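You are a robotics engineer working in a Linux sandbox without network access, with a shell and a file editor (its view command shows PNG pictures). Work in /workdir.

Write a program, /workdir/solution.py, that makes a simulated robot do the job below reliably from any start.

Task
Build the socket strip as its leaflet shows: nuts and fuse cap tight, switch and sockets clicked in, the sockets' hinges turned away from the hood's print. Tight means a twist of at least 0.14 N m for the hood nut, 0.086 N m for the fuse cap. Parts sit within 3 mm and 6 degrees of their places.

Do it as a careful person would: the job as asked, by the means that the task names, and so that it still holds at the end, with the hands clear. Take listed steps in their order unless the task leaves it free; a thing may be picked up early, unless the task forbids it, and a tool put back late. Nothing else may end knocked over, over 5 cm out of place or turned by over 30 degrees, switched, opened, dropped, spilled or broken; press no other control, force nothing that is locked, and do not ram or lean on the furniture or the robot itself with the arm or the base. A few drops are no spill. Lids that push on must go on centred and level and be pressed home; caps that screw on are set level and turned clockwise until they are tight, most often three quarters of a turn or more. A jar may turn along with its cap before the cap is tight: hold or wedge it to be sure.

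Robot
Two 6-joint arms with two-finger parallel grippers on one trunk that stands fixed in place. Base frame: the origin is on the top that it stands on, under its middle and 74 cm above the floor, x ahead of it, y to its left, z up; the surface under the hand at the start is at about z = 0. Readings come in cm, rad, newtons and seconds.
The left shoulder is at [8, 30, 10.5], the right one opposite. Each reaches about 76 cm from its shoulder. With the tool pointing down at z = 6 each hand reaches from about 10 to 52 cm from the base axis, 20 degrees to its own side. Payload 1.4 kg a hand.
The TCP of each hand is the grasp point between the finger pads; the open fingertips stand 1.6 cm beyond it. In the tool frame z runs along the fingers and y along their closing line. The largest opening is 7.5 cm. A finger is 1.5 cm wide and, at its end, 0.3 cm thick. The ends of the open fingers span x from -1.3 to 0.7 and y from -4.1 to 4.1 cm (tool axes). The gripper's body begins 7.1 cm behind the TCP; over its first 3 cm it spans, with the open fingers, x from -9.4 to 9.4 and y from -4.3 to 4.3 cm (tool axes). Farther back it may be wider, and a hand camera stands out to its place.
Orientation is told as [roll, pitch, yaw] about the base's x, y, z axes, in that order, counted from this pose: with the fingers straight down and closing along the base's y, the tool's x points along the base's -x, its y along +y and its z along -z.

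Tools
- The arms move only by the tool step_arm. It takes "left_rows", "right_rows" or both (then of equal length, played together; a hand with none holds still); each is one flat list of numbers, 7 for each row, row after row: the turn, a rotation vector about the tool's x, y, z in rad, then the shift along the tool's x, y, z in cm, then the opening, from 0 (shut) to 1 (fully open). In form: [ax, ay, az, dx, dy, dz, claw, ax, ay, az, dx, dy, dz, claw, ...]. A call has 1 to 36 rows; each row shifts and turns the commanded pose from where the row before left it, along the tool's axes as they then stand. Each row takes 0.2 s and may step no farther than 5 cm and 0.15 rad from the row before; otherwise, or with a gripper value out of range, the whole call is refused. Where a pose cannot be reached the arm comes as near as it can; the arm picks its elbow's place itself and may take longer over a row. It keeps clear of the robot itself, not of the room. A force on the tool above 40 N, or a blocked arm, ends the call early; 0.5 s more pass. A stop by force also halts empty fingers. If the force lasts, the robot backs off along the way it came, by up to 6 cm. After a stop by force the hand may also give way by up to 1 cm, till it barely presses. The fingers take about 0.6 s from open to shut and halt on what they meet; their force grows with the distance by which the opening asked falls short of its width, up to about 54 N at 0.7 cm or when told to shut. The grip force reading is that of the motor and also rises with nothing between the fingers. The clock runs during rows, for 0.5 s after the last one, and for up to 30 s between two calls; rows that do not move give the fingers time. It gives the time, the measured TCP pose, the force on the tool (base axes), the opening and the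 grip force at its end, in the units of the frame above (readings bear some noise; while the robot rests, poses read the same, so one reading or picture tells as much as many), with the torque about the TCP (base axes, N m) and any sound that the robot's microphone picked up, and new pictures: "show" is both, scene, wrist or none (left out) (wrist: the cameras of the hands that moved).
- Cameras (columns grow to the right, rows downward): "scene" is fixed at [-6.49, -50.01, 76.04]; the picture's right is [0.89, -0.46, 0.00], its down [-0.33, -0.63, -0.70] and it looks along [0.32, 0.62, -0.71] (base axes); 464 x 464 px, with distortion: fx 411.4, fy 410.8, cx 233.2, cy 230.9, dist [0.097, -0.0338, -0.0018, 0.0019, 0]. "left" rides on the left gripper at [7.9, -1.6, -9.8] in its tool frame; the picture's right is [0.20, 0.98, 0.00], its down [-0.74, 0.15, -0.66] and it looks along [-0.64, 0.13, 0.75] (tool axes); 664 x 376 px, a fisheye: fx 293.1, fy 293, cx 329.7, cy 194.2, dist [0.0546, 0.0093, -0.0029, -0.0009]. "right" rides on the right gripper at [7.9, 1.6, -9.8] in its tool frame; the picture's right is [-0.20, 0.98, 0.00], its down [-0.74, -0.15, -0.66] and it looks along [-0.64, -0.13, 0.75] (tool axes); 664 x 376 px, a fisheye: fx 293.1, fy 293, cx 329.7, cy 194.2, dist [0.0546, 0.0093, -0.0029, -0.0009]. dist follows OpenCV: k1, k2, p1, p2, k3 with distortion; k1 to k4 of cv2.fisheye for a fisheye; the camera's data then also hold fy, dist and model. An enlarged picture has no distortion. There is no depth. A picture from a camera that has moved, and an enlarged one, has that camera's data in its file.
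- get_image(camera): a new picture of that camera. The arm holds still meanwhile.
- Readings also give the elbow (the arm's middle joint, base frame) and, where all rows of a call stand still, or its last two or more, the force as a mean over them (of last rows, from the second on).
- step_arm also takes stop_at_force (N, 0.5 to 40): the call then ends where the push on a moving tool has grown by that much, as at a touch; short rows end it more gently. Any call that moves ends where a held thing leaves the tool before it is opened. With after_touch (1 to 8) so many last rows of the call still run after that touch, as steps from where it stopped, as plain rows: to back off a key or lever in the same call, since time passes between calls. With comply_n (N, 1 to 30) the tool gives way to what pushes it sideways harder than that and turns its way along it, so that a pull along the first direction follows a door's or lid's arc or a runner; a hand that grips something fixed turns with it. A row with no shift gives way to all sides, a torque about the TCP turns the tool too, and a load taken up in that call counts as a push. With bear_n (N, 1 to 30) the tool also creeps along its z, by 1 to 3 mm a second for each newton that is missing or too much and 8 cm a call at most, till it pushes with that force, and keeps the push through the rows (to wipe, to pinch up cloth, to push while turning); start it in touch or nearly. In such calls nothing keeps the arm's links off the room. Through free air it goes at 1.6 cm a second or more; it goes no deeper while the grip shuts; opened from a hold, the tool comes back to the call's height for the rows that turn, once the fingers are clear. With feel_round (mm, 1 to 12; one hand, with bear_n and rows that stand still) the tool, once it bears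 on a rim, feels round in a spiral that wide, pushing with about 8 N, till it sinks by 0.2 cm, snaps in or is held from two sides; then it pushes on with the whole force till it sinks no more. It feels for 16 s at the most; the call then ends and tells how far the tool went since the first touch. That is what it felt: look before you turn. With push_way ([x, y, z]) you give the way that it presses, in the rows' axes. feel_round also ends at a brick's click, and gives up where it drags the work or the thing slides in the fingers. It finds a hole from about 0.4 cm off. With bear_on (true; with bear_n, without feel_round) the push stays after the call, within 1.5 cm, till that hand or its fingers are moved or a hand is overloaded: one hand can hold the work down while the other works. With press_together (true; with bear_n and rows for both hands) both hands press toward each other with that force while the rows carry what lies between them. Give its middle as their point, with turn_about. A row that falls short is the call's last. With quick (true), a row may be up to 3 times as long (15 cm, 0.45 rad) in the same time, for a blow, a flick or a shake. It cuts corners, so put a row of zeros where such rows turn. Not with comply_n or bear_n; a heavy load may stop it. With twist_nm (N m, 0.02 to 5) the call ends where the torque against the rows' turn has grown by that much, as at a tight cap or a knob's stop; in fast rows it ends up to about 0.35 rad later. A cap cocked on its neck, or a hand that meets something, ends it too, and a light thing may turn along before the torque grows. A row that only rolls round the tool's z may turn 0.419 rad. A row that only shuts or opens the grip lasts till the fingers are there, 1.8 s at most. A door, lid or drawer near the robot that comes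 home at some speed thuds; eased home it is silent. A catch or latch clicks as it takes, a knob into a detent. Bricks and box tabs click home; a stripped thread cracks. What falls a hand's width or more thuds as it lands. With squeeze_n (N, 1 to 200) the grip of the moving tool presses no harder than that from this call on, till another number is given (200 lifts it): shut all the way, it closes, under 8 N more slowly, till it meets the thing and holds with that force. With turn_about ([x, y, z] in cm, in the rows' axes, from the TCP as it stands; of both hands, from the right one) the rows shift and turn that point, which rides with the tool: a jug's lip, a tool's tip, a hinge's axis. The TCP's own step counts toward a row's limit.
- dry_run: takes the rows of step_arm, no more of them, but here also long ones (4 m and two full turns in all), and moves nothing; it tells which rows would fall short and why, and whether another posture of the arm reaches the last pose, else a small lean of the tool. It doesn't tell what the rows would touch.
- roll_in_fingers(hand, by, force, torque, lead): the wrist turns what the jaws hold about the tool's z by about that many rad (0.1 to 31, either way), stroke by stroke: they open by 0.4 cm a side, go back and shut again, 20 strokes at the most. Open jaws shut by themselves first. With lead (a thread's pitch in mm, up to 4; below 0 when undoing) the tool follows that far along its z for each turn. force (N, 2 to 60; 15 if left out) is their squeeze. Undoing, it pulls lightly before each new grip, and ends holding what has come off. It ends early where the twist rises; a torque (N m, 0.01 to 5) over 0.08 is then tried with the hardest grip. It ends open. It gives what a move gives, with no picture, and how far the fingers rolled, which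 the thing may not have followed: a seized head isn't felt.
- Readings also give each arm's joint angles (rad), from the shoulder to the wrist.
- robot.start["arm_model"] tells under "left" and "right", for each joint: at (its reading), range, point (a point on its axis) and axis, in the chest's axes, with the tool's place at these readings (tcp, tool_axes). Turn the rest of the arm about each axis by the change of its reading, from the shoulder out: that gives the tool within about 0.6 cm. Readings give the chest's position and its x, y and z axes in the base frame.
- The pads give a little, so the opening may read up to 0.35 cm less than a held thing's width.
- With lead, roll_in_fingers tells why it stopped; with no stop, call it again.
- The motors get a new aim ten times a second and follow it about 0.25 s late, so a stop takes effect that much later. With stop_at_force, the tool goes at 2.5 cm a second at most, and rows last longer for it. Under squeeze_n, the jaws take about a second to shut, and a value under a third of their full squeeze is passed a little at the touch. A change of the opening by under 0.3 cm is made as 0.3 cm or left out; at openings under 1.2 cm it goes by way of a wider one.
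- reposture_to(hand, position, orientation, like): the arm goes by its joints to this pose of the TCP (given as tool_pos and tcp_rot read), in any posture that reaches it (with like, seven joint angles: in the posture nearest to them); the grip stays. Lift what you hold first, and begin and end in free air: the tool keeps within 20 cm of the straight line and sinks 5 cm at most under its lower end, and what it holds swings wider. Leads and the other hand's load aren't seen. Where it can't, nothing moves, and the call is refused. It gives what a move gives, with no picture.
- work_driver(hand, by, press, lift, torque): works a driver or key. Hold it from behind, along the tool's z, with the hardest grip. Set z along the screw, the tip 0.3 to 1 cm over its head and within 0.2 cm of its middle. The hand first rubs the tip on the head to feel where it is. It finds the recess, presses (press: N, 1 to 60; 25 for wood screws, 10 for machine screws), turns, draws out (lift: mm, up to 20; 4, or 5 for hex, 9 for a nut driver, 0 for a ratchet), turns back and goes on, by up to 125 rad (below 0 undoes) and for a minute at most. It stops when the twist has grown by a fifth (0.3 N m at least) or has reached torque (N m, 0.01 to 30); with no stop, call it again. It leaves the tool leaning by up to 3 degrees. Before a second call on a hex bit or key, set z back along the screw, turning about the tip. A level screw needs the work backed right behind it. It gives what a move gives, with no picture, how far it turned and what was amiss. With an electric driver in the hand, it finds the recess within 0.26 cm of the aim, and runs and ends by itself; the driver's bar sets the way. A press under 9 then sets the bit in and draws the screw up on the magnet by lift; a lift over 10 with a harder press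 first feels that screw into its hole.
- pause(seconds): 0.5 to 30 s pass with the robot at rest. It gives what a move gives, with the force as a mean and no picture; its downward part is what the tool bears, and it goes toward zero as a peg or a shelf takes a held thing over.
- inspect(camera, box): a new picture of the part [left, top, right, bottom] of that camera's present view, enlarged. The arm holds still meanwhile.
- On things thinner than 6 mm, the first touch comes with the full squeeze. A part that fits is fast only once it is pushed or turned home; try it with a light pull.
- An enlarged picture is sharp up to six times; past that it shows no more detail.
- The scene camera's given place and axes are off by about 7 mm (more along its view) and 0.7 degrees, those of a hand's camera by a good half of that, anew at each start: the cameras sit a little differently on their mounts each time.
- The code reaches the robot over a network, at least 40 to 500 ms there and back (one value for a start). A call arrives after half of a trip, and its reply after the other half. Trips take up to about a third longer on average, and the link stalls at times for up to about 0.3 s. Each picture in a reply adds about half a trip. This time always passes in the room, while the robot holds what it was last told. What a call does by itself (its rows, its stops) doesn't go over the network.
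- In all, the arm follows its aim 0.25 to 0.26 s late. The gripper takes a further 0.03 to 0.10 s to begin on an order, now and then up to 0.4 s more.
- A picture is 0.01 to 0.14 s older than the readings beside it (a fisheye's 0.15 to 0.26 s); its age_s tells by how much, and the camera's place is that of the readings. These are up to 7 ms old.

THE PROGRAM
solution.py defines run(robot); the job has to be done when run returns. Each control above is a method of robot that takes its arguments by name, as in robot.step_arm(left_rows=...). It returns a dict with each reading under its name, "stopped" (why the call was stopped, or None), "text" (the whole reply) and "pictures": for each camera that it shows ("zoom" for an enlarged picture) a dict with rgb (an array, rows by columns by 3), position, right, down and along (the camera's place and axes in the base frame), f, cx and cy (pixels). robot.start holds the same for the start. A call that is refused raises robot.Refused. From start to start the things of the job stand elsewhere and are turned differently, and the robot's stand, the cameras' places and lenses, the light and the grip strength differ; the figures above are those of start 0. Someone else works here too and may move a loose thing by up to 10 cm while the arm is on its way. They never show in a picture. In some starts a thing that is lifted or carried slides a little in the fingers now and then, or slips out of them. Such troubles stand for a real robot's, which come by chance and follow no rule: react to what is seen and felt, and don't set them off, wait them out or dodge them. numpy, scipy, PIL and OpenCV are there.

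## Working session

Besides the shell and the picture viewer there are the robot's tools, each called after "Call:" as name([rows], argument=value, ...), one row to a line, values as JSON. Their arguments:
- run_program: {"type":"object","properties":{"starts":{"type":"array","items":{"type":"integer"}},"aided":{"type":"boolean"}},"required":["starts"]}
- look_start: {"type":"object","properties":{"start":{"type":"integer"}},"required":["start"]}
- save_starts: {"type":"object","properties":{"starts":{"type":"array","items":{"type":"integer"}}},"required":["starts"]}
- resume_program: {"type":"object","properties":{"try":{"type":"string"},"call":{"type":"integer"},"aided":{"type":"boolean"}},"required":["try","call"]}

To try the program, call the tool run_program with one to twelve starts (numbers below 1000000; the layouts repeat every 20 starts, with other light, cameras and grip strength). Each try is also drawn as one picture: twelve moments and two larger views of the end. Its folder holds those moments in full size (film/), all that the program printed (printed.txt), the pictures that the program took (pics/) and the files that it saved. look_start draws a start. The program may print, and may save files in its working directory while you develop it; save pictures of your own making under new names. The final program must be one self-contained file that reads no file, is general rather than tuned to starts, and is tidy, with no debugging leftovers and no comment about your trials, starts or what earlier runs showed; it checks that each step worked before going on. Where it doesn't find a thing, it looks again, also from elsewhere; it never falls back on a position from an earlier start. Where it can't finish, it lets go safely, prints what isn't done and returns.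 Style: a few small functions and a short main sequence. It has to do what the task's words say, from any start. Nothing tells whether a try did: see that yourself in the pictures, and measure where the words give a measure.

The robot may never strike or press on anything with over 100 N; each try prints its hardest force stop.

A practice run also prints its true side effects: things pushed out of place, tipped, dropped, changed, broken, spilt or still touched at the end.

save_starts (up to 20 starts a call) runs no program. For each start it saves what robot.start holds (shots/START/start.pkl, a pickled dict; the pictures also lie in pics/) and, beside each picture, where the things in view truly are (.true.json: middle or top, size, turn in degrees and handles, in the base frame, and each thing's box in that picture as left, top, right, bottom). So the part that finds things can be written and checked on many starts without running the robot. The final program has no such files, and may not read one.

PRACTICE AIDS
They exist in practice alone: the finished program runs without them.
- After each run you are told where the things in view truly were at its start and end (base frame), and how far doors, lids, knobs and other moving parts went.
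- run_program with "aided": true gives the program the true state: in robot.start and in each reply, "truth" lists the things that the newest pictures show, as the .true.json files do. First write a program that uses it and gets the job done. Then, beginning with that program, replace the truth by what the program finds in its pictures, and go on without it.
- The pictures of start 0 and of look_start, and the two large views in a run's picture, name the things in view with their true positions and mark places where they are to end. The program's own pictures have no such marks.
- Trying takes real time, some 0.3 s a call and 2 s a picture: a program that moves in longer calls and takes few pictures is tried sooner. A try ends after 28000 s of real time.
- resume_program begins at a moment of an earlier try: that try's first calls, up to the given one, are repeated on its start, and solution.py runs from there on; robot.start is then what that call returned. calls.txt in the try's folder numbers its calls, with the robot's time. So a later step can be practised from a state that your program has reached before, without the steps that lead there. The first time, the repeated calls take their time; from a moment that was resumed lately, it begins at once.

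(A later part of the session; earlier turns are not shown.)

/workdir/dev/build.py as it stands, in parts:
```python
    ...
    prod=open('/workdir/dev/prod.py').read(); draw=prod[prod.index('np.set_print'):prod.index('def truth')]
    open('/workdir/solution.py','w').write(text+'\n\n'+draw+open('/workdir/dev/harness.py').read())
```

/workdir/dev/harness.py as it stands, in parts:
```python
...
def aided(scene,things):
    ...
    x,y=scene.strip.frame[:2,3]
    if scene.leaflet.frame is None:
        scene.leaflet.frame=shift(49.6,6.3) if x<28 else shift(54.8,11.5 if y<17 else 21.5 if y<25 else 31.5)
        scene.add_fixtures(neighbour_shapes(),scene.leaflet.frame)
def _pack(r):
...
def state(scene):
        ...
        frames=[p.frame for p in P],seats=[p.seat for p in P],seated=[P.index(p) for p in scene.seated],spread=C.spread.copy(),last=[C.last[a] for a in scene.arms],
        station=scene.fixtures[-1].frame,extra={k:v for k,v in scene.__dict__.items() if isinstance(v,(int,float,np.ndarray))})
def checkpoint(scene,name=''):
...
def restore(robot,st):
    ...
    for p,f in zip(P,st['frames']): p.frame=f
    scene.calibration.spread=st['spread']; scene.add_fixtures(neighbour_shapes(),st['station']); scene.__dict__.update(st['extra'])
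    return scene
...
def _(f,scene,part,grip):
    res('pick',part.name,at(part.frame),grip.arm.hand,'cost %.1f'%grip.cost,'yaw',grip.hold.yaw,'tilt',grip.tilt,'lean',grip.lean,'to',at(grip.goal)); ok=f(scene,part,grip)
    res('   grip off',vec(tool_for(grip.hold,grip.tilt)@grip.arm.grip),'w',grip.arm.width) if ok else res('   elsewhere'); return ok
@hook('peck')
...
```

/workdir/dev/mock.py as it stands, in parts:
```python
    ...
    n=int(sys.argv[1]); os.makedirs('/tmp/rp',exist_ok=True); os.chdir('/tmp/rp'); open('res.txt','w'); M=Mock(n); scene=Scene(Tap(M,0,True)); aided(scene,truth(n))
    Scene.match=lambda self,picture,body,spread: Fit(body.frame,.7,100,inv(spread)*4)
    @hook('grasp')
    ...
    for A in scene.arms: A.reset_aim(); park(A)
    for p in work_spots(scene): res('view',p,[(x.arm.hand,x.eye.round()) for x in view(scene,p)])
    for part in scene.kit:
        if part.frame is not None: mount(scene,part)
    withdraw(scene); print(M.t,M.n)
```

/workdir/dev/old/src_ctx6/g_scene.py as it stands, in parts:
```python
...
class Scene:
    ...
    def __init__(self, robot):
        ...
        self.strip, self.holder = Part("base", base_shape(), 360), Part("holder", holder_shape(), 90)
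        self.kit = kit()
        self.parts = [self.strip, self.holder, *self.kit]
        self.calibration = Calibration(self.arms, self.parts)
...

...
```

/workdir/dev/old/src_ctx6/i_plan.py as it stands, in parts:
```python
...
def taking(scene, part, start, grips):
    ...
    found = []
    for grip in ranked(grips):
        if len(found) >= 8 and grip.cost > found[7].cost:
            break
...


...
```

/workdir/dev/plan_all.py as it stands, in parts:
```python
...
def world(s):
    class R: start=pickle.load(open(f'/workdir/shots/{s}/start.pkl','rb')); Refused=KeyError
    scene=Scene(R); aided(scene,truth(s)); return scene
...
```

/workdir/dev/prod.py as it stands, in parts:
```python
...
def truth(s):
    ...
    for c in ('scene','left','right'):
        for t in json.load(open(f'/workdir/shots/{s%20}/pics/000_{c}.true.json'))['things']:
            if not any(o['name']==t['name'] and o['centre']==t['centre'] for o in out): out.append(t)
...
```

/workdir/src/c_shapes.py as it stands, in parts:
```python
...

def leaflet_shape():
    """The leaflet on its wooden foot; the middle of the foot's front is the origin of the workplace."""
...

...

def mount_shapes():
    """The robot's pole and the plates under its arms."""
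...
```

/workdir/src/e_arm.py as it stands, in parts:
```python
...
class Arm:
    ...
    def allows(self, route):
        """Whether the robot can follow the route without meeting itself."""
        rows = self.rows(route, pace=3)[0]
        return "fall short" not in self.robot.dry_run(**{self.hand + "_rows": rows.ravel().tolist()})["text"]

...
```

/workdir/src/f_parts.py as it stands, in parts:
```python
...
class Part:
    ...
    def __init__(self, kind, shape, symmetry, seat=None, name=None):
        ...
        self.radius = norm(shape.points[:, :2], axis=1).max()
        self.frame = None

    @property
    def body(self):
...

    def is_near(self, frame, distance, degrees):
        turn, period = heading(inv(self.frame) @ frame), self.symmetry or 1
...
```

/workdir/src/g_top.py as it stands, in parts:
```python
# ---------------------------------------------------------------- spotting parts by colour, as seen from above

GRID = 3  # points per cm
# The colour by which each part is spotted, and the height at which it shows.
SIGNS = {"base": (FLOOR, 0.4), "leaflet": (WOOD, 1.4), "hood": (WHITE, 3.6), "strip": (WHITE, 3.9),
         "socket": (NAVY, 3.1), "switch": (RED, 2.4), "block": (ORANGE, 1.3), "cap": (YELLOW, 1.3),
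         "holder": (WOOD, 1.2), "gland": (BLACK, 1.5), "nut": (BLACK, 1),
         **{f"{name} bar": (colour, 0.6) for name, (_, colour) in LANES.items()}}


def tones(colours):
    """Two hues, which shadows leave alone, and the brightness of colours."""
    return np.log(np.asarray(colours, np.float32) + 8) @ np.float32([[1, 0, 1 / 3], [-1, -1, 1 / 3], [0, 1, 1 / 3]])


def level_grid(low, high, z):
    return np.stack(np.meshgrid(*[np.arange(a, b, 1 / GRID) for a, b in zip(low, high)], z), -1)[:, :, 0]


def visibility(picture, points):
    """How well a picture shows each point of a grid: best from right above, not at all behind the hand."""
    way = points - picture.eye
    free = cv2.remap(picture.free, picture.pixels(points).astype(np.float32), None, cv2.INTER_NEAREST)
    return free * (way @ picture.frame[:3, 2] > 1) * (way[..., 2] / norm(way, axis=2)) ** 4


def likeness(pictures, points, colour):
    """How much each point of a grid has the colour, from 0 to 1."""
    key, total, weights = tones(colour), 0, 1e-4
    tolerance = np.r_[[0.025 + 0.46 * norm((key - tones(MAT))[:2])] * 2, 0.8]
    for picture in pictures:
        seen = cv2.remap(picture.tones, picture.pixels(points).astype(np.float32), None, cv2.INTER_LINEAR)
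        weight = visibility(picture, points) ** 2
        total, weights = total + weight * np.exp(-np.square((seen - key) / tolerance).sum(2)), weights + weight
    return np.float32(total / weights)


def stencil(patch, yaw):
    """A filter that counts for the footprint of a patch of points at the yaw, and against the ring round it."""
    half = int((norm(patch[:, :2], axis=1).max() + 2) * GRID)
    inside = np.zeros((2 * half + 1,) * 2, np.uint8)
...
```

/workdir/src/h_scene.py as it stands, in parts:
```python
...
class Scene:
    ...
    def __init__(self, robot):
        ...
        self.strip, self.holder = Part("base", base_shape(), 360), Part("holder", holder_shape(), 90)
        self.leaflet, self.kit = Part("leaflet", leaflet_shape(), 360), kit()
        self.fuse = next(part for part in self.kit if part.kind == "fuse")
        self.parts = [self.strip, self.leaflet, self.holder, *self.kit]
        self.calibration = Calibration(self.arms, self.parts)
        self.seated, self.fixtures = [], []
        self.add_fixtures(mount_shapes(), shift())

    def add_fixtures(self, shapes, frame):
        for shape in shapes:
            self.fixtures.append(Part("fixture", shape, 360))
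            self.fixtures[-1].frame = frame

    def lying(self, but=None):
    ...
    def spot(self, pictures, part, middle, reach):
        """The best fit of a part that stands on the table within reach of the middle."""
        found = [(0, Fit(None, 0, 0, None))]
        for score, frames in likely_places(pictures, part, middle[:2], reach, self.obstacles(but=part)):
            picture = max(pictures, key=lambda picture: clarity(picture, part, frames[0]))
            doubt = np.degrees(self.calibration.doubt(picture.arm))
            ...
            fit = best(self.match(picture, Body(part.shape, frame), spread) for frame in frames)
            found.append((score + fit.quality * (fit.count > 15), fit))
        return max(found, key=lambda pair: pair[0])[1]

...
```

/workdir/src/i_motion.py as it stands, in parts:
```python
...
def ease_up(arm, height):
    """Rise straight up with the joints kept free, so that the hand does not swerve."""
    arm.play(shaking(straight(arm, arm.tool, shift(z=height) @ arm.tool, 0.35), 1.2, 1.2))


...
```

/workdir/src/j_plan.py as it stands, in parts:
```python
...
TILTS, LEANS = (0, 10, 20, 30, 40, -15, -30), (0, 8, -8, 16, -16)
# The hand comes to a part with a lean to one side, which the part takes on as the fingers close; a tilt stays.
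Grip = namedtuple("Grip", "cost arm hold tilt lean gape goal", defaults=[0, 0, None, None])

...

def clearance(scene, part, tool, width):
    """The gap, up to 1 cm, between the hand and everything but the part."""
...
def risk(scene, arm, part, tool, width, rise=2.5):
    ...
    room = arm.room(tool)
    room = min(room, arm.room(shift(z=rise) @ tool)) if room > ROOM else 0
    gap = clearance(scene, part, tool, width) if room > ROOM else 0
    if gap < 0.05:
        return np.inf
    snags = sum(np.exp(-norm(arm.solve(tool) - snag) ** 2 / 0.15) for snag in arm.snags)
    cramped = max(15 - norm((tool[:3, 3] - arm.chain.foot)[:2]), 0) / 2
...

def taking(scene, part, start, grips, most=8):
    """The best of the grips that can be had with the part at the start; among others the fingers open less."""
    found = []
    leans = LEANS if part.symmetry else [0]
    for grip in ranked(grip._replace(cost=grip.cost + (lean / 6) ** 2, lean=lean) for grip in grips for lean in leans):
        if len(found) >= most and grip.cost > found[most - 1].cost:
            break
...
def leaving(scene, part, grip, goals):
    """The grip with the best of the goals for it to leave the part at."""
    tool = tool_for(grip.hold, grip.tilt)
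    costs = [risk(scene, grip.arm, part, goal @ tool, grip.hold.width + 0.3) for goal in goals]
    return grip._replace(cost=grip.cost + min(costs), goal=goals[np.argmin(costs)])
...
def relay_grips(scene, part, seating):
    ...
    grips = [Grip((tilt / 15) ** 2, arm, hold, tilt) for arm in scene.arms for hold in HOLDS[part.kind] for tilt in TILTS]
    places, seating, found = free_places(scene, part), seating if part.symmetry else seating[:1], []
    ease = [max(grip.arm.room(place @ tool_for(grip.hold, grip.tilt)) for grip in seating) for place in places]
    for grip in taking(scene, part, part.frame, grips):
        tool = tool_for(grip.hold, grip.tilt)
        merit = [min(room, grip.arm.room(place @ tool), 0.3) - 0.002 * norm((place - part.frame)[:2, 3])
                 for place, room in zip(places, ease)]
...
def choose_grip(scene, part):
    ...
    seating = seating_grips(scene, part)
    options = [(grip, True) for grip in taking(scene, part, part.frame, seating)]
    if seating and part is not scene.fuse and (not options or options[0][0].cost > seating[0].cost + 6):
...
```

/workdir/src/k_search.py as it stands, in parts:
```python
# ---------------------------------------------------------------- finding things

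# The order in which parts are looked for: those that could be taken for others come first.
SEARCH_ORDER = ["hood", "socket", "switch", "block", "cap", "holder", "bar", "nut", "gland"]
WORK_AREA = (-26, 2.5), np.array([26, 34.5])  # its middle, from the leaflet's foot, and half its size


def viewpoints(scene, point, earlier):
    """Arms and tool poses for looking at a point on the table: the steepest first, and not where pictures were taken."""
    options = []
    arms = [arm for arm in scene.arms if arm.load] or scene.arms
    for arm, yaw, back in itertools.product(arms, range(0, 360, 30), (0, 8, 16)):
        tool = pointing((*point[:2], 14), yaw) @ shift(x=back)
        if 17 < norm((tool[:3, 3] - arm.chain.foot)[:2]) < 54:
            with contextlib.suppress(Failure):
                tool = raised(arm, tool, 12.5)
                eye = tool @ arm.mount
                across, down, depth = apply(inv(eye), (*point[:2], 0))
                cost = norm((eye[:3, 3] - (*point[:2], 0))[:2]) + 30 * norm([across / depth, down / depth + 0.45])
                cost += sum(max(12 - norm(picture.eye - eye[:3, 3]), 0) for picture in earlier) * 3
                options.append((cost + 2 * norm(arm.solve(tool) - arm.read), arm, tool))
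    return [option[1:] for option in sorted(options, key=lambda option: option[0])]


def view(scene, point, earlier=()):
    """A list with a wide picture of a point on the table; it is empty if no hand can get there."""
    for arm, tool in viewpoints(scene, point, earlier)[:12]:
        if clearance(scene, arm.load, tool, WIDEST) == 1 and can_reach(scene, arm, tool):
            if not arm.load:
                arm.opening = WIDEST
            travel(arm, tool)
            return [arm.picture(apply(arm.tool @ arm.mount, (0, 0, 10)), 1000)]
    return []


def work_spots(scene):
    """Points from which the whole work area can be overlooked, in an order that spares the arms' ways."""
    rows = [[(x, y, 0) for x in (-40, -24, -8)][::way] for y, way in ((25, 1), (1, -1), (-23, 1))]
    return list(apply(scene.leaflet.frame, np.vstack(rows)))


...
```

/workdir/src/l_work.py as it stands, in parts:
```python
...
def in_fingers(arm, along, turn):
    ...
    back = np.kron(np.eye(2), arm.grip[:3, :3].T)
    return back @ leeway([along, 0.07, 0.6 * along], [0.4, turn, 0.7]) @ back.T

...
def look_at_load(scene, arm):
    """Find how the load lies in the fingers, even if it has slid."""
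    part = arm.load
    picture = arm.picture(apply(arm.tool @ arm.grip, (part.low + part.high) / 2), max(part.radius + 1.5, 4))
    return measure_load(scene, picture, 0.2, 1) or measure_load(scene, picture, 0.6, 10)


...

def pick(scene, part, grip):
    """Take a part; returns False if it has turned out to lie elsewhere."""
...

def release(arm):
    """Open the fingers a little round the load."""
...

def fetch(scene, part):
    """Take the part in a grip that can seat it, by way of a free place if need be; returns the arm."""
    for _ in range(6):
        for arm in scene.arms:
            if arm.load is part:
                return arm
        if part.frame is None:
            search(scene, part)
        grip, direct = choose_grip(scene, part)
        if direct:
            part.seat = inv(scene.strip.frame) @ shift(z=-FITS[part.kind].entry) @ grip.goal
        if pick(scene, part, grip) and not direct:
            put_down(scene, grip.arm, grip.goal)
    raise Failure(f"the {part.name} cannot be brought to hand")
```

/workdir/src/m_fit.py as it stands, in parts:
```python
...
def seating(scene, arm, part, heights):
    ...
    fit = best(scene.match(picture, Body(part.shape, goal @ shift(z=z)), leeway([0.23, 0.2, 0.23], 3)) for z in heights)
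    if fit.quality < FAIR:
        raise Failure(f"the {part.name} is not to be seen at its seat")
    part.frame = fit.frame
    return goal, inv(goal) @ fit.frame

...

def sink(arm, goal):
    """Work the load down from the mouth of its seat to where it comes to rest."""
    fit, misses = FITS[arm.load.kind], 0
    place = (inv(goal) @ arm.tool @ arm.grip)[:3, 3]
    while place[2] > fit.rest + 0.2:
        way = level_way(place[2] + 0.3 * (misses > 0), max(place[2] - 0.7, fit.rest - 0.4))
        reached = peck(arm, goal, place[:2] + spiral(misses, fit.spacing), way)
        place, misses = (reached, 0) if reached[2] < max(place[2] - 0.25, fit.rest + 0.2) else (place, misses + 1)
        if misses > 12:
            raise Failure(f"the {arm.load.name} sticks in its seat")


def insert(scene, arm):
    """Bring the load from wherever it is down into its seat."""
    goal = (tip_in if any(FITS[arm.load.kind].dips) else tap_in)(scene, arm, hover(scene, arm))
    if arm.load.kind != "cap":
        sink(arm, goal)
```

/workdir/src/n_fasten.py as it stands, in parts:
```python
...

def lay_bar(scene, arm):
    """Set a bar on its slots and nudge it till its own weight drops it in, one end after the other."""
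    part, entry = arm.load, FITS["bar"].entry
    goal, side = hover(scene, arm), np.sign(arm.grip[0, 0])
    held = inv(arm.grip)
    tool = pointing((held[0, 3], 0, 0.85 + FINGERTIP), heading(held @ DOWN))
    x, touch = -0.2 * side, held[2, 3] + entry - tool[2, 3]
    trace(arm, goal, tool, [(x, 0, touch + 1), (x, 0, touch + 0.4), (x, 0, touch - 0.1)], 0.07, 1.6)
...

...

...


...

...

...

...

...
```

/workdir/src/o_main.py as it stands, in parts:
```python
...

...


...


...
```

View /tmp/a.png

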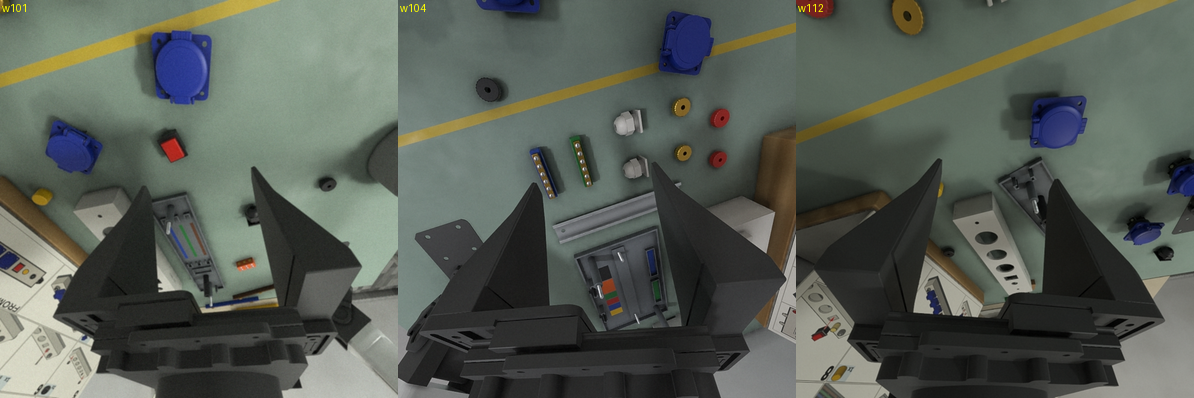

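```bash
cd /workdir && python3 - <<'EOF'
import re
def sub(f,a,b,n=1):
    s=open('src/'+f).read(); assert s.count(a)>=1,(f,a); open('src/'+f,'w').write(s.replace(a,b) if n==0 else s.replace(a,b,n))
# shapes
s=open('src/c_shapes.py').read()
i,j=s.index('def leaflet_shape'),s.index('def mount_shapes')
s=s[:i]+'''def workplace_shapes():
    """The leaflet on its foot, the middle of whose front is the origin, and what stands to the left and right."""
    solids = [box((0, 20), both(21.6), (0, 2.8), WOOD), board(0.5, both(21), 2.8),
              board(-11.3, (36.8, 80), 0), box((-38.5, -24.5), (36, 49.5), (0, 4), YELLOW),
              box((-35, -7), (-60, -35), (0, 2.5), GREY), box((0, 20), (-80, -44), (0, 9), WOOD)]
    return [Shape([solid]) for solid in solids]


'''+s[j:]
open('src/c_shapes.py','w').write(s)
sub('e_arm.py','''        rows = self.rows(route, pace=3)[0]
''','''        rows = next(rows for rows, _ in (self.rows(route, pace) for pace in (1, 2, 4)) if len(rows) <= 36)
''')
sub('f_parts.py','''        self.frame = None

''','''        self.frame, self.entered = None, False

''')
sub('f_parts.py','''    def is_near(''','''    def ends(self, frame):
        return apply(frame, [(x, 0, self.high[2] / 2) for x in (self.low[0], self.high[0])])

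    def is_near(''')
open('src/g_top.py','w').write('''# ---------------------------------------------------------------- spotting parts by colour, as seen from above

GRID = 3  # points per cm
# The colour by which each part is spotted, and the height at which it shows.
SIGNS = {"base": (FLOOR, 0.4), "hood": (WHITE, 3.6), "strip": (WHITE, 3.9), "socket": (NAVY, 3.1),
         "switch": (RED, 2.4), "block": (ORANGE, 1.3), "cap": (YELLOW, 1.3), "holder": (WOOD, 1.2),
         "gland": (BLACK, 1.5), "nut": (BLACK, 1), **{f"{name} bar": (colour, 0.6) for name, (_, colour) in LANES.items()}}


def tones(colours):
    """Two hues, which shadows leave alone, and the brightness of colours."""
    return np.log(np.asarray(colours, np.float32) + 8) @ np.float32([[1, 0, 1 / 3], [-1, -1, 1 / 3], [0, 1, 1 / 3]])


def level_grid(low, high, z):
    return np.stack(np.meshgrid(*[np.arange(a, b, 1 / GRID) for a, b in zip(low, high)], z), -1)[:, :, 0]


def visibility(picture, points):
    """How well a picture shows each point of a grid: best from right above, not at all behind the hand."""
    way = points - picture.eye
    free = cv2.remap(picture.free, picture.pixels(points).astype(np.float32), None, cv2.INTER_NEAREST)
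    return free * (way @ picture.frame[:3, 2] > 1) * (way[..., 2] / norm(way, axis=2)) ** 4


def clarity(picture, part, frame):
    """How well a picture would show the part at the frame; above 0.1 only with both its ends in view."""
    return (visibility(picture, part.ends(frame)[None]).min()
            + 0.1 * visibility(picture, apply(frame, part.shape.points)[None]).mean())


def likeness(pictures, points, colour):
    """How much each point of a grid has the colour, from 0 to 1."""
    key, total, weights = tones(colour), 0, 1e-4
    tolerance = np.r_[[0.025 + 0.46 * norm((key - tones(MAT))[:2])] * 2, 0.8]
    for picture in pictures:
        seen = cv2.remap(picture.tones, picture.pixels(points).astype(np.float32), None, cv2.INTER_LINEAR)
        weight = visibility(picture, points) ** 2
        total, weights = total + weight * np.exp(-np.square((seen - key) / tolerance).sum(2)), weights + weight
    return np.float32(total / weights)


def within(part, frame, points, margin):
    """Which points lie over or under a part that is at the frame."""
    local = apply(inv(frame), points)[..., :2]
    return ((local > part.low[:2] - margin) & (local < part.high[:2] + margin)).all(-1)


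def stencil(patch, yaw):
    """A filter that counts for the footprint of a patch of points at the yaw, and against the ring round it."""
    half = int((norm(patch[:, :2], axis=1).max() + 2) * GRID)
    inside = np.zeros((2 * half + 1,) * 2, np.uint8)
    corners = apply(spin(z=yaw), patch)[:, :2] * GRID + half
    cv2.fillConvexPoly(inside, cv2.convexHull(np.int32(corners * 16)), 1, shift=4)
    away = cv2.distanceTransform(1 - inside, cv2.DIST_L2, 3) / GRID
    ring = (away > 0.7) & (away < 1.8)
    return np.float32(inside / inside.sum() - ring / ring.sum())


def likely_places(pictures, part, middle, reach, others):
    """The few places within reach of the middle that look most like the part: a score and frames to try for each."""
    colour, height = SIGNS[part.name]
    patch = np.vstack([solid.points for solid in part.shape.solids if solid.colour == colour])
    centre = (patch.min(0) + patch.max(0)) / 2 * [1, 1, 0]
    points = level_grid(middle - reach - part.radius, middle + reach + part.radius, height)
    field = likeness(pictures, points, colour)
    for other in others:
        field[within(other, other.frame, points, 0.1)] = 0
    yaws, step = (np.arange(0, 180, 3), 180) if part.radius > 4 else ([0, 45, 90, 135], 30)
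    scores = np.array([cv2.filter2D(field, -1, stencil(patch - centre, yaw), borderType=cv2.BORDER_CONSTANT) for yaw in yaws])
    best = scores.max(0) * (np.abs(points[..., :2] - middle) < reach).all(2)
    places, least = [], max(0.4 * best.max(), 0.08)
    while len(places) < 8 and best.max() > least:
        at = np.unravel_index(best.argmax(), best.shape)
        place = shift(*points[at][:2]) @ spin(z=yaws[scores[:, at[0], at[1]].argmax()])
        places.append((best[at], [place @ spin(z=turn) @ shift(*-centre) for turn in range(0, part.symmetry or 1, step)]))
        best[within(part, place @ shift(*-centre), points, 1)] = 0
    return places
''')
sub('h_scene.py','''        self.leaflet, self.kit = Part("leaflet", leaflet_shape(), 360), kit()
''','''        self.kit = kit()
''')
sub('h_scene.py','[self.strip, self.leaflet, self.holder','[self.strip, self.holder')
sub('h_scene.py','''        self.seated, self.fixtures = [], []
        self.add_fixtures(mount_shapes(), shift())

    def add_fixtures(self, shapes, frame):
        for shape in shapes:
            self.fixtures.append(Part("fixture", shape, 360))
            self.fixtures[-1].frame = frame
''','''        self.seated, self.spots = [], []
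        self.set_workplace(None)

    def set_workplace(self, frame):
        """Note where the leaflet stands, and with it all else that is fixed."""
        self.workplace, self.fixtures = frame, []
        for shapes, place in ((mount_shapes(), shift()), (workplace_shapes(), frame)):
            for shape in shapes if place is not None else []:
                self.fixtures.append(Part("fixture", shape, 360))
                self.fixtures[-1].frame = place
''')
sub('h_scene.py','''        found = [(0, Fit(None, 0, 0, None))]
        for score, frames in likely_places(pictures, part, middle[:2], reach, self.obstacles(but=part)):
''','''        found, others = [(0, Fit(None, 0, 0, None))], self.obstacles(but=part)
        for score, frames in likely_places(pictures, part, middle[:2], reach, others):
            if score + 1 < max(merit for merit, _ in found):
                break
''')
sub('h_scene.py','''            found.append((score + fit.quality * (fit.count > 15), fit))
''','''            if fit.count > 12 and not any(within(other, other.frame, fit.frame[:3, 3], -0.3) for other in others):
                found.append((score + fit.quality, fit))
''')
sub('i_motion.py','''    arm.play(shaking(straight(arm, arm.tool, shift(z=height) @ arm.tool, 0.35), 1.2, 1.2))
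''','''    rungs = [shift(z=z) @ arm.tool for z in np.linspace(0, height, 2 + int(abs(height) / 0.35))[1:]]
    route = [arm.solve(rung) for rung in itertools.takewhile(lambda rung: arm.room(rung) > -0.02, rungs)]
    arm.play(shaking(route or [arm.read], 1.2, 1.2))
''')
# planning
sub('j_plan.py','''# The hand comes to a part with a lean to one side, which the part takes on as the fingers close; a tilt stays.
''','')
sub('j_plan.py','''def clearance(''','''def holding(part, grip):
    """The tool's pose once the fingers are shut. Only a bar is narrow enough to follow their lean."""
    return tool_for(grip.hold, grip.tilt, 0 if part.kind == "bar" else grip.lean)


def clearance(''')
sub('j_plan.py','''    room = min(room, arm.room(shift(z=rise) @ tool)) if room > ROOM else 0
    gap = clearance(scene, part, tool, width) if room > ROOM else 0
    if gap < 0.05:
        return np.inf
''','''    room = min(room, arm.room(shift(z=rise) @ tool)) if room > 0 else 0
    gap = clearance(scene, part, tool, width) if room > ROOM / 2 else -1
    if gap < -0.4:
        return np.inf
''')
sub('j_plan.py','''    leans = LEANS if part.symmetry else [0]
    for grip in ranked(grip._replace(cost=grip.cost + (lean / 6) ** 2, lean=lean) for grip in grips for lean in leans):
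''','''    for grip in ranked(grips):
''')
sub('j_plan.py','''def taking(''','''def leaning(grips):
    return [grip._replace(cost=grip.cost + (lean / 5) ** 2, lean=lean) for grip in grips for lean in LEANS]


def taking(''')
sub('j_plan.py','''    tool = tool_for(grip.hold, grip.tilt)
    costs = [risk(scene, grip.arm, part, goal @ tool, grip.hold.width + 0.3) for goal in goals]''','''    costs = [risk(scene, grip.arm, part, goal @ holding(part, grip), grip.hold.width + 0.3) for goal in goals]''')
sub('j_plan.py','''    for grip in taking(scene, part, part.frame, grips):
        tool = tool_for(grip.hold, grip.tilt)
''','''    for grip in taking(scene, part, part.frame, leaning(grips) if part.symmetry else grips):
        tool = holding(part, grip)
''')
sub('j_plan.py','''taking(scene, part, part.frame, seating)]''','''taking(scene, part, part.frame, leaning(seating) if part.kind == "bar" else seating)]''')
open('src/k_search.py','w').write('''# ---------------------------------------------------------------- finding things

# The order in which parts are looked for: those that could be taken for others come first.
SEARCH_ORDER = ["hood", "socket", "switch", "block", "cap", "holder", "bar", "nut", "gland"]
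WORK_AREA = (-26, 2.5, 0), np.array([26, 34.5])  # its middle, from the leaflet's foot, and half its size
EYE_HEIGHT = 26


def viewpoints(scene, points, earlier):
    """Arms and tool poses for looking at points on the table: the best first, and not as pictures were taken before."""
    middle, options = np.mean(points, axis=0) * [1, 1, 0], []
    arms = [arm for arm in scene.arms if arm.load] or scene.arms
    for arm, yaw, tilt, side in itertools.product(arms, range(0, 360, 20), (-15, 0, 15, 30, 45), (-0.45, 0, 0.45)):
        tool = pointing((0, 0, 0), yaw, tilt)
        ray = (tool @ arm.mount)[:3, :3] @ (side, -0.45, 1)
        tool = shift(*middle + EYE_HEIGHT * ray / ray[2] - (tool @ arm.mount)[:3, 3]) @ tool
        tool = shift(z=max(CRUISE + 1 - lowest(arm, tool), 0)) @ tool
        if arm.room(tool) > ROOM and norm((tool[:3, 3] - arm.chain.foot)[:2]) > 21:
            across, down, depth = apply(inv(tool @ arm.mount), points).T
            angles, hidden = arm.solve(tool), arm.load is not None and arm.load.kind == "hood" and not side
            cost = 25 * (1 - (ray[2] / norm(ray)) ** 4) + 12 * np.hypot(across / depth, 1.8 * (down / depth + 0.45)).max()
            cost += sum(15 * max(1 - norm(angles - picture.read), 0) for picture in earlier if picture.arm is arm)
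            options.append((cost + 2 * norm(angles - arm.read) + 50 * hidden, arm, tool))
    return [option[1:] for option in sorted(options, key=lambda option: option[0])]


def view(scene, points, earlier=()):
    """A list with a wide picture of points on the table; it is empty if no hand can get there."""
    for arm, tool in viewpoints(scene, points, earlier)[:12]:
        if clearance(scene, arm.load, tool, WIDEST) == 1 and can_reach(scene, arm, tool):
            if not arm.load:
                arm.opening = WIDEST
            with contextlib.suppress(Failure):
                travel(arm, tool)
            return [arm.picture(apply(arm.tool @ arm.mount, (0, 0, 10)), 1000)]
    return []


def search(scene, part):
    """Look for a part round where it was, and then all over the work area; returns the pictures that this took."""
    part = scene.holder if part is scene.fuse else part
    near = [] if part.frame is None else [part.ends(part.frame)] * 4
    pictures = []
    for points in near + [[spot] for spot in scene.spots] * 2:
        for _ in range(3):
            pictures += view(scene, points, pictures)
            fit = scene.spot(pictures[-1:], part, np.mean(points, axis=0), 18) if pictures else None
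            if not fit or fit.quality < GOOD - 0.1 * (part is scene.strip):
                break
            if fit.quality > GOOD + 0.05 and clarity(pictures[-1], part, fit.frame) > 0.3:
                scene.place(part, fit.frame, pictures[-2:])
                return pictures
            points = part.ends(fit.frame)
    raise Failure(f"the {part.name} is not to be seen")


def find_workplace(scene, pictures):
    """The workplace reaches from the yellow line on the base's right to the wooden foot of the leaflet behind it."""
    x, y = scene.strip.frame[:2, 3]
    ahead, right = level_grid((x + 10, y - 14), (x + 36, y + 14), 0), level_grid((x - 15, y - 44), (x + 15, y - 18), 0)
    wood, yellow = likeness(pictures, ahead, WOOD).mean(0), likeness(pictures, right, YELLOW).mean(1)
    rise = wood[GRID:] - wood[:-GRID]
    if min(rise.max(), yellow.max()) < 0.08:
        raise Failure("the bounds of the workplace are not to be seen")
    scene.set_workplace(shift(ahead[0, rise.argmax(), 0], right[yellow.argmax(), 0, 1] + 31.1))


def survey(scene):
    """Find the base, look over the work area round it and note where the parts are."""
    for arm in scene.arms:
        arm.reset_aim()
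        park(arm)
        if not any(find_fingers(arm.picture(arm.tool[:3, 3], radius)) for radius in (5.6, 7, 4.8)):
            raise Failure(f"the {arm.hand} camera does not show its fingers")
    scene.spots = [(32, y, 0) for y in (20, 5, 35, -10, 50, -25)]
    pictures = search(scene, scene.strip)
    rows = [[(x, y, 0) for x in (-18, -2, 14)][::way] for y, way in ((28, 1), (10, -1), (-8, 1), (-26, -1))]
    scene.spots = list(scene.strip.frame[:3, 3] + np.vstack(rows))
    for spot in scene.spots[::-1]:
        pictures += view(scene, [spot])
    scene.place(scene.strip, scene.strip.frame, pictures)
    find_workplace(scene, pictures)
    parts = [part for kind in SEARCH_ORDER for part in scene.parts if part.kind == kind]
    for part in parts:
        fit = scene.spot(pictures, part, apply(scene.workplace, WORK_AREA[0]), WORK_AREA[1])
        if fit.quality > GOOD + 0.05:
            scene.place(part, fit.frame, pictures)
    find_workplace(scene, pictures)
    for part in parts:
        if part.frame is None:
            search(scene, part)


def confirm(scene, arm, part, least):
    """Look closely at a part under the hand and correct its place; returns whether it was seen there."""
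    in_holder = part is scene.fuse and part.frame[2, 3] < 1
    part = scene.holder if in_holder else part
    picture = arm.picture(part.middle, max(part.radius + 1.5, 4.5))
    scene.calibration.forget(part, 0.4, 4)
    fit = scene.match(picture, part.body, scene.calibration.expect(picture, part)[1])
    if part.frame[2, 3] < 0.2 and part.radius < 4:
        rival = scene.spot([picture], part, part.middle, 2.5)
        if rival.quality > max(fit.quality + 0.015, least) and not part.is_near(rival.frame, 0.5, 10):
            fit, part.frame = rival, flat(rival.frame)
    if fit.quality > least:
        scene.measure(picture, part, FAIR)
    if in_holder:
        scene.fuse.frame = part.frame @ shift(z=0.4)
    return fit.quality > least
''')
sub('l_work.py','[0.4, turn, 0.7])','[0.2 + 0.25 * turn, turn, 0.5 + 0.25 * turn])')
s=open('src/l_work.py').read()
i,j=s.index('def pick'),s.index('def release')
s=s[:i]+'''def reach_for(scene, part, grip, least):
    """Bring the open hand over a part; returns whether that is seen where it was thought to be."""
    before, tool = part.frame, tool_for(grip.hold, grip.tilt, grip.lean)
    grip.arm.opening = grip.gape
    travel(grip.arm, raised(grip.arm, part.frame @ tool, part.frame[2, 3] + part.high[2] + 1))
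    if not confirm(scene, grip.arm, part, least):
        search(scene, part)
        return False
    return part.is_near(before, 1.5, 12)


def pick(scene, part, grip):
    arm = grip.arm
    grasp(arm, part.frame @ tool_for(grip.hold, grip.tilt, grip.lean), grip.hold.width, SQUEEZE.get(part.kind, 45))
    # The pads centre the part; the rest is as the hand has met it.
    ideal, met = inv(holding(part, grip)), inv(arm.tool) @ part.frame
    along, _, down = apply(met, grip.hold.tips) - apply(ideal, grip.hold.tips)
    arm.load, arm.grip = part, shift(along, 0, down) @ ideal
    if part.frame[2, 3] > 0.2:
        ease_up(arm, 2)
    travel(arm, raised(arm, arm.tool))
    if not look_at_load(scene, arm):
        raise Failure(f"the {part.name} is not to be seen in the fingers")


'''+s[j:]
s=s[:s.index('def fetch')]+'''def fetch(scene, part):
    """Take the part in a grip that can seat it, by way of a free place if need be; returns the arm."""
    least = 0.8 if part.kind == "hood" else SURE
    for _ in range(7):
        for arm in scene.arms:
            if arm.load is part:
                return arm
        if part.frame is None:
            search(scene, part)
        grip, direct = choose_grip(scene, part)
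        if direct:
            part.seat = inv(scene.strip.frame) @ shift(z=-FITS[part.kind].entry) @ grip.goal
        if not reach_for(scene, part, grip, least if part.frame[2, 3] < 0.2 or part is scene.fuse else FAIR):
            least = FAIR + 0.07
            continue
        pick(scene, part, grip)
        if not direct:
            put_down(scene, grip.arm, grip.goal)
    raise Failure(f"the {part.name} cannot be brought to hand")
'''
open('src/l_work.py','w').write(s)
sub('m_fit.py','''    if fit.quality < FAIR:
        raise Failure(f"the {part.name} is not to be seen at its seat")
''','''    if fit.quality < FAIR:
        part.frame, part.entered = flat(goal), False
        raise Failure(f"the {part.name} is not to be seen at its seat")
''')
s=open('src/m_fit.py').read()
s=s[:s.index('def sink')]+'''def sink(arm, goal):
    """Work the load down from the mouth of its seat; returns whether it got to where it comes to rest."""
    fit, misses = FITS[arm.load.kind], 0
    place = (inv(goal) @ arm.tool @ arm.grip)[:3, 3]
    while place[2] > fit.rest + 0.2 and misses < 10:
        way = level_way(place[2] + 0.3 * (misses > 0), max(place[2] - 0.7, fit.rest - 0.4))
        reached = peck(arm, goal, place[:2] + spiral(misses, fit.spacing), way)
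        place, misses = (reached, 0) if reached[2] < max(place[2] - 0.25, fit.rest + 0.2) else (place, misses + 1)
    return not misses


def insert(scene, arm):
    """Bring the load from wherever it is into its seat; returns whether it went all the way down."""
    goal = (tip_in if any(FITS[arm.load.kind].dips) else tap_in)(scene, arm, hover(scene, arm))
    return arm.load.kind == "cap" or sink(arm, goal)
'''
open('src/m_fit.py','w').write(s)
f='n_fasten.py'
sub(f,'def lay_bar(scene, arm):','def lay_bar(scene, arm, part):')
sub(f,'''    part, entry = arm.load, FITS["bar"].entry
''','')
sub(f,'held[2, 3] + entry -','held[2, 3] + FITS["bar"].entry -')
sub(f,'''abs(off[0, 3]) < 0.15:
            return
''','''abs(off[0, 3]) < 0.15:
            return ease_up(arm, 1.5)
''')
sub(f,'def set_in(scene, arm):','def set_in(scene, arm, part):')
sub(f,'''    part = arm.load
    insert(scene, arm)
    let_go(arm)
    _, off''','''    insert(scene, arm)
    let_go(arm)
    _, off''')
sub(f,'''def set_hood(scene, arm):
    insert(scene, arm)
    scene.strip.frame = flat(arm.tool @ arm.grip @ inv(arm.load.seat))
''','''def set_hood(scene, arm, part):
    if not insert(scene, arm):
        raise Failure("the hood does not go down")
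    scene.strip.frame = flat(arm.tool @ arm.grip @ inv(part.seat))
''')
sub(f,'''def screw_on(scene, arm):''','''def screw_on(scene, arm, part):''')
sub(f,'''    part, hold = arm.load, HOLDS[arm.load.kind][0]
    insert(scene, arm)
    release(arm)
    set_fingers(arm, hold.width + 1.2)
    stopped = False
''','''    hold, stopped = HOLDS[part.kind][0], False
    start_in(scene, arm, part)
    arm.opening = hold.width + 1.2
    over = apply(scene.strip.frame @ part.seat, (0, 0, 2.6 + FINGERTIP))
    come_over(arm, pointing(over, yaw_span(arm, over)[1]))
''')
sub(f,'''def stroke(''','''def start_in(scene, arm, part):
    """Leave the part in its seat to be fastened, unless it is there from an earlier attempt."""
    if not part.entered:
        insert(scene, arm)
        let_go(arm)
        part.entered = True


def come_over(arm, tool):
    if norm((arm.tool - tool)[:2, 3]) > 2:
        travel(arm, tool)


def stroke(''')
sub(f,'def snap_socket(scene, arm):','def snap_socket(scene, arm, _):')
sub(f,'def snap_switch(scene, arm):','def snap_switch(scene, arm, part):')
sub(f,'''    part, yaw = arm.load, heading(arm.grip[:3, :3].T @ DOWN[:3, :3])
    insert(scene, arm)
    let_go(arm)
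    goal, off = seating(scene, arm, part, [0.1, 0.6])
    grasp(arm, goal @ shift(z=max(off[2, 3], 0)) @ tool_for(Hold((0, 0, 2.1), yaw, 2.4)), 2.4, HARDEST)
''','''    tool = tool_for(Hold((0, 0, 2.1), heading(inv(arm.grip) @ DOWN), 2.4))
    start_in(scene, arm, part)
    arm.opening = 4
    come_over(arm, scene.strip.frame @ part.seat @ shift(z=1.5) @ tool)
    goal, off = seating(scene, arm, part, [0.1, 0.6])
    grasp(arm, goal @ shift(z=max(off[2, 3], 0)) @ tool, 2.4, HARDEST)
''')
sub(f,'''    arm.load, arm.grip = part, inv(arm.tool) @ part.frame
    snap''','''    arm.load, arm.grip = part, inv(arm.tool) @ part.frame
    snap''')
s=open('src/o_main.py').read()
s=s[:s.index('def take_stock')]+'''def take_stock(scene, part):
    """After a mishap: get the hands up and clear, note a part that has left the fingers, and find the strip again."""
    for arm in scene.arms:
        if arm.load and part.entered:
            release(arm)
        elif arm.load and arm.width < HOLDS[part.kind][0].width / 3:
            part.frame, arm.load = flat(arm.tool @ arm.grip), None
        if not arm.load and arm.opening < arm.width:
            set_fingers(arm, min(arm.width + 1, WIDEST))
        if lowest(arm, arm.tool) < 6:
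            ease_up(arm, min(6.5 - lowest(arm, arm.tool), 3))
            travel(arm, raised(arm, arm.tool))
    search(scene, scene.strip)


def mount(scene, part):
    arm = None
    for attempt in range(5):
        try:
            if attempt:
                take_stock(scene, part)
            arm = arm if part.entered else fetch(scene, part)
            FITTERS[part.kind](scene, arm, part)
            return scene.seat(part)
'''+s[s.index('        except (Failure, scene.robot.Refused) as failure'):]
open('src/o_main.py','w').write(s)
# harness
h=open('dev/harness.py').read()
h=h.replace('''    if scene.leaflet.frame is None:
        scene.leaflet.frame=shift(49.6,6.3) if x<28 else shift(54.8,11.5 if y<17 else 21.5 if y<25 else 31.5)
        scene.add_fixtures(neighbour_shapes(),scene.leaflet.frame)''','''    if scene.workplace is None: scene.set_workplace(shift(49.6,6.3) if x<28 else shift(54.8,11.5 if y<17 else 21.5 if y<25 else 31.5))
    scene.spots=[(x+a,y+b,0) for b,w in((28,1),(10,-1),(-8,1),(-26,-1)) for a in(-18,-2,14)[::w]]''')
h=h.replace("station=scene.fixtures[-1].frame,","station=scene.workplace,spots=scene.spots,").replace("scene.add_fixtures(neighbour_shapes(),st['station']);","scene.set_workplace(st['station']); scene.spots=st['spots'];")
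h=h.replace("""at(grip.goal)); ok=f(scene,part,grip)
    res('   grip off',vec(tool_for(grip.hold,grip.tilt)@grip.arm.grip),'w',grip.arm.width) if ok else res('   elsewhere'); return ok""","""at(grip.goal)); f(scene,part,grip)
    res('   grip off',vec(holding(part,grip)@grip.arm.grip),'w',grip.arm.width)
@hook('reach_for')
def _(f,scene,part,grip,least):
    b=part.frame; ok=f(scene,part,grip,least)
    if not ok: res('   ELSEWHERE',part.name,at(b),'->',at(part.frame))
    return ok
@hook('find_workplace')
def _(f,scene,pics): f(scene,pics); res('workplace',at(scene.workplace))""")
open('dev/harness.py','w').write(h)
m=open('dev/mock.py').read().replace("for p in work_spots(scene): res('view',p,[(x.arm.hand,x.eye.round()) for x in view(scene,p)])","for p in scene.spots[::-1]+[None]: res('view',p,[(x.arm.hand,x.eye.round(),x.tool[:3,3].round(),x.tool[:3,2].round(1)) for x in view(scene,[p] if p else scene.strip.ends(scene.strip.frame))])")
open('dev/mock.py','w').write(m)
EOF
python3 dev/build.py; export OMP_NUM_THREADS=1; time python3 dev/mock.py 9; head -14 /tmp/rp/res.txt | cut -c1-170; grep -c FAIL /tmp/rp/res.txt;  python3 dev/plan_all.py
```

```text
unused: ['_', 'run'] lines 1799 longest 130
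hood: the hood is not to be seen
hood: the base is not to be seen
hood: the base is not to be seen
hood: the base is not to be seen
hood: the base is not to be seen
[7 9s] view (np.float64(15.600000000000001), np.float64(5.600000000000001), 0) [('left', array([15.,  4., 26.]), array([20.,  7., 15.]), array([-0.2, -0.1, -1. ]))]
[10 11s] view (np.float64(31.6), np.float64(5.600000000000001), 0) [('left', array([33.,  4., 26.]), array([34.,  9., 15.]), array([-0.1, -0.2, -1. ]))]
[13 13s] view (np.float64(47.6), np.float64(5.600000000000001), 0) [('left', array([38.,  4., 26.]), array([38., 10., 15.]), array([-0. , -0.3, -1. ]))]
[16 16s] view (np.float64(47.6), np.float64(23.6), 0) [('left', array([49., 24., 26.]), array([45., 27., 15.]), array([ 0.1, -0.2, -1. ]))]
[19 18s] view (np.float64(31.6), np.float64(23.6), 0) [('left', array([33., 23., 26.]), array([31., 28., 15.]), array([ 0. , -0.3, -1. ]))]
[22 20s] view (np.float64(15.600000000000001), np.float64(23.6), 0) [('left', array([28., 23., 26.]), array([27., 28., 15.]), array([-0. , -0.3, -1. ]))]
[25 24s] view (np.float64(15.600000000000001), np.float64(41.6), 0) [('left', array([16., 51., 26.]), array([21., 51., 15.]), array([-0.2,  0.1, -1. ]))]
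[28 27s] view (np.float64(31.6), np.float64(41.6), 0) [('left', array([30., 41., 26.]), array([34., 38., 15.]), array([-0.1,  0.2, -1. ]))]
[31 29s] view (np.float64(47.6), np.float64(41.6), 0) [('left', array([46., 43., 26.]), array([47., 37., 15.]), array([ 0. ,  0.3, -1. ]))]
[34 32s] view (np.float64(47.6), np.float64(59.6), 0) [('left', array([36., 56., 26.]), array([38., 51., 15.]), array([-0. ,  0.3, -1. ]))]
[37 34s] view (np.float64(31.6), np.float64(59.6), 0) [('left', array([30., 59., 26.]), array([34., 56., 15.]), array([-0.1,  0.2, -1. ]))]
[40 36s] view (np.float64(15.600000000000001), np.float64(59.6), 0) [('left', array([14., 58., 26.]), array([20., 58., 15.]), array([-0.2,  0.1, -1. ]))]
[43 39s] view None [('left', array([26., 33., 26.]), array([34., 32., 16.]), array([-0., -0., -1.]))]
[43 39s] ==== CHECKPOINT brown bar
6
0 bar:L4 bar:L1 bar:L4 gla:L1 blo:L1 hoo:L1 nut:L2 nut:R1 fus:L1 cap:L1 swi:L1 soc:L2 soc:r0,0/4>L1 soc:R2 cpu2
1 bar:L4 bar:L2 bar:L4 gla:L1 blo:L1 hoo:L1 nut:L1 nut:L1 fus:L1 cap:r20,0/6>L2 swi:L1 soc:r10,0/5>L1 soc:r0,0/4>L1 soc:l10,0/6>L2 cpu8
2 bar:L4 bar:L1 bar:L4 gla:L1 blo:L1 hoo:L1 nut:r20,0/6>L1 nut:R1 fus:L1 cap:L3 swi:L1 soc:r0,0/4>L1 soc:l10,0/5>L1 soc:R5 cpu6
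3 bar:L4 bar:L1 bar:L4 gla:L2 block? hoo:L1 nut:L2 nut:L1 fus:L1 cap:L1 swi:L1 soc:l0,0/4>L1 soc:L1 soc:r0,-8/7>L1 cpu4
4 bar:L4 bar:L7 bar:L4 gla:L2 blo:l20,0/8>L1 hoo:L1 nut:L1 nut:l20,0/6>L1 fus:L1 cap:l40,0/13>L1 swi:L1 soc:r0,0/4>L1 soc:L1 soc:r0,0/5>L1 cpu9
5 bar:L4 bar:L2 bar:L14 gla:L1 blo:L4 hoo:L1 nut:L2 nut:L1 fus:L1 cap:L1 swi:r0,0/4>L1 soc:L1 soc:r10,0/5>R3 soc:R7 cpu5
6 bar:L4 bar:L1 bar:L4 gla:L1 blo:L3 hoo:L1 nut:L1 nut:R1 fus:L2 cap:L1 swi:L1 soc:L1 soc:L2 soc:r0,0/5>R3 cpu3
7 bar:L4 bar:L2 bar:L4 gla:L1 blo:L1 hoo:L1 nut:L1 nut:L1 fus:L1 cap:r0,0/5>L2 swi:L1 soc:r0,0/4>L1 soc:NONE(no hand can take the socket) soc:L2 cpu6
8 bar:L4 bar:L1 bar:L4 gla:L3 blo:L1 hoo:L1 nut:L1 nut:L1 fus:L1 cap:L3 swi:l10,0/5>L1 soc:L1 soc:L1 soc:l0,0/4>L1 cpu4
9 bar:L5 bar:L1 bar:L4 gla:l0,8/7>L1 blo:L4 hoo:L1 nut:L1 nut:L4 fus:L1 cap:L1 swi:L1 soc:L1 soc:L1 soc:l0,0/4>L1 cpu3
10 bar:L4 bar:L1 bar:L4 gla:L1 blo:L1 hoo:L3 nut:r0,0/4>L1 nut:L1 fus:L1 cap:L1 swi:L1 soc:r0,0/4>L1 soc:r0,0/4>L1 soc:L2 cpu5
11 bar:L4 bar:L1 bar:L6 gla:L2 blo:L1 hoo:L1 nut:r20,0/6>L1 nut:R1 fus:L1 cap:L1 swi:l10,0/5>L1 soc:L1 soc:r0,0/4>L1 soc:r0,0/5>R3 cpu7
12 bar:L4 bar:L5 bar:L4 gla:l0,0/4>L1 blo:L1 hoo:L1 nut:l40,0/11>L1 nut:l30,0/20>L1 fus:L1 cap:L2 swi:L2 soc:L3 soc:l0,0/5>L1 soc:l0,0/4>L1 cpu7
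13 bar:L4 bar:L1 bar:L6 gla:L3 blo:L4 hoo:L1 nut:L4 nut:L3 fus:L1 cap:L1 swi:L1 soc:l0,0/4>L1 soc:L1 soc:l10,0/5>L1 cpu4
14 bar:L4 bar:L1 bar:L4 gla:L1 blo:L1 hoo:L1 nut:L1 nut:l20,0/7>R1 fus:L1 cap:L1 swi:L1 soc:r0,0/4>L1 soc:r0,0/4>L1 soc:r10,0/5>L2 cpu7
15 bar:L5 bar:L1 bar:L4 gla:L1 blo:L1 hoo:L1 nut:L3t10 nut:L1 fus:L1 cap:L1 swi:L1 soc:l0,0/4>L1 soc:L3 soc:r10,0/5>L1 cpu3
16 bar:L4 bar:L1 bar:L4 gla:L1 blo:l20,8/9>L1 hoo:L1 nut:L1 nut:R1 fus:L1 cap:r0,0/5>L1 swi:L1 soc:L1 soc:r0,0/4>L1 soc:R2 cpu5
17 bar:L4 bar:L1 bar:L5 gla:L1 blo:L1 hoo:L1 nut:L1 nut? fus:L1 cap:L1 swi:L1 soc:r0,0/4>L1 soc:L1 soc:r10,0/5>L1 cpu4
18 bar:L4 bar:L1 bar:L4 gla:L1 blo:L1 hoo:L2 nut:r0,0/4>L1 nut:R1 fus:L1 cap:L1 swi:r30,0/8>L1 soc:r0,0/4>L1 soc:r0,0/4>L1 soc:R4 cpu7
19 bar:L4 bar:L1 bar:L5 gla:l20,0/6>L1 blo:L1 hoo:L1 nut:L1 nut:R3 fus:L1 cap:L1 swi:L1 soc:R2 soc:R1 soc:r0,0/5>R1 cpu3Traceback (most recent call last):
  File "/workdir/dev/mock.py", line 35, in <module>
    if part.frame is not None: mount(scene,part)
                               ~~~~~^^^^^^^^^^^^
  File "<string>", line 75, in w
  File "<string>", line 141, in _
  File "/workdir/src/o_main.py", line 30, in mount
    raise Failure(f"the {part.name} could not be fitted")
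Failure: the hood could not be fitted

real	0m48.976s
user	0m47.193s
sys	0m0.756s
```

```bash
cd /workdir && python3 - <<'EOF'
def sub(f,a,b,n=1):
    s=open(f).read(); assert s.count(a)>=1,(f,a); open(f,'w').write(s.replace(a,b,n))
sub('src/j_plan.py','''    places, seating, found = free_places(scene, part), seating if part.symmetry else seating[:1], []
''','''    seating = [grip for grip in seating if grip.cost < seating[0].cost + 2][:None if part.symmetry else 1]
    places, found = free_places(scene, part), []
''')
sub('dev/mock.py','Fit(body.frame,.7,','Fit(body.frame,.85,')
sub('dev/plan_all.py','''    for part in scene.kit:
''','''    if s>=20:
        g=np.random.default_rng(s)
        for p in scene.parts:
            if p.frame is not None and p is not scene.fuse: p.frame=shift(*g.normal(0,.8 if p is scene.strip else .35,2))@p.frame@spin(z=g.normal(0,2))
        scene.fuse.frame=scene.holder.frame@shift(z=.4) if scene.holder.frame is not None else None
        for a in scene.arms: a.error[:6]=g.normal(0,1,6)*[.01,.02,.025,.06,.03,.04]; a.error[6:]=-a.chain.motion(a.read)[1][:3]@a.error[:6]
    for part in scene.kit:
''')
sub('dev/plan_all.py',"shots/{s}/","shots/{s%20}/")
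EOF
export OMP_NUM_THREADS=1; python3 dev/mock.py 9; python3 dev/plan_all.py 7 $(seq 20 79) > /tmp/plan.txt; head -1 /tmp/plan.txt; grep -E "NONE|[LR/](1[5-9]|[2-9][0-9])" /tmp/plan.txt
```

```text
1158.2 {'step': 426, 'inspect': 91, 'dry': 29}
7 bar:L4 bar:L2 bar:L4 gla:L1 blo:L1 hoo:L1 nut:L1 nut:L1 fus:L1 cap:r0,0/5>L2 swi:L1 soc:r0,0/4>L1 soc:r10,0/6>L1 soc:L2 cpu6
24 bar:L4 bar:L5 bar:L4 gla:l10,0/5>L2 blo:l20,0/6>L1 hoo:L1 nut:L1 nut:l20,0/6>L1 fus:L1 cap:l40,0/23>L2 swi:L1 soc:l0,0/5>L1 soc:L1 soc:r10,0/6>L1 cpu10
25 bar:L4 bar:L5 bar:L21 gla:L1 blo:L3 hoo:L1 nut:L2 nut:L1 fus:L1 cap:L1 swi:L4 soc:L1 soc:r10,0/5>L1 soc:r0,0/5>R3 cpu5
32 bar:L4 bar:L3 bar:L4 gla:l0,0/4>L1 blo:L1 hoo:L1 nut:l30,0/9>L1 nut:l30,0/29>L1 fus:L1 cap:L2 swi:L1 soc:L3 soc:l0,0/5>L1 soc:l0,0/4>L1 cpu7
52 bar:L7 bar:L1 bar:L4 gla:l0,0/4>L1 blo:L1 hoo:L0 nut:l30,0/9>L1 nut:l30,0/18>L1 fus:L1 cap:L1 swi:L2 soc:L2 soc:l0,0/5>L1 soc:l0,0/4>L1 cpu8
72 bar:L4 bar:L6 bar:L4 gla:l0,0/4>L1 blo:L1 hoo:L1 nut:l40,0/12>L1 nut:l30,0/27>L1 fus:L1 cap:L2 swi:L3 soc:L3 soc:l0,0/6>L1 soc:l0,0/4>L1 cpu8
76 bar:L4 bar:L2 bar:L4 gla:L1 blo:l20,8/15>L1 hoo:L1 nut:L1 nut:L1 fus:L1 cap:r0,0/5>L1 swi:L1 soc:L1 soc:r0,0/4>L1 soc:R2 cpu5
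```

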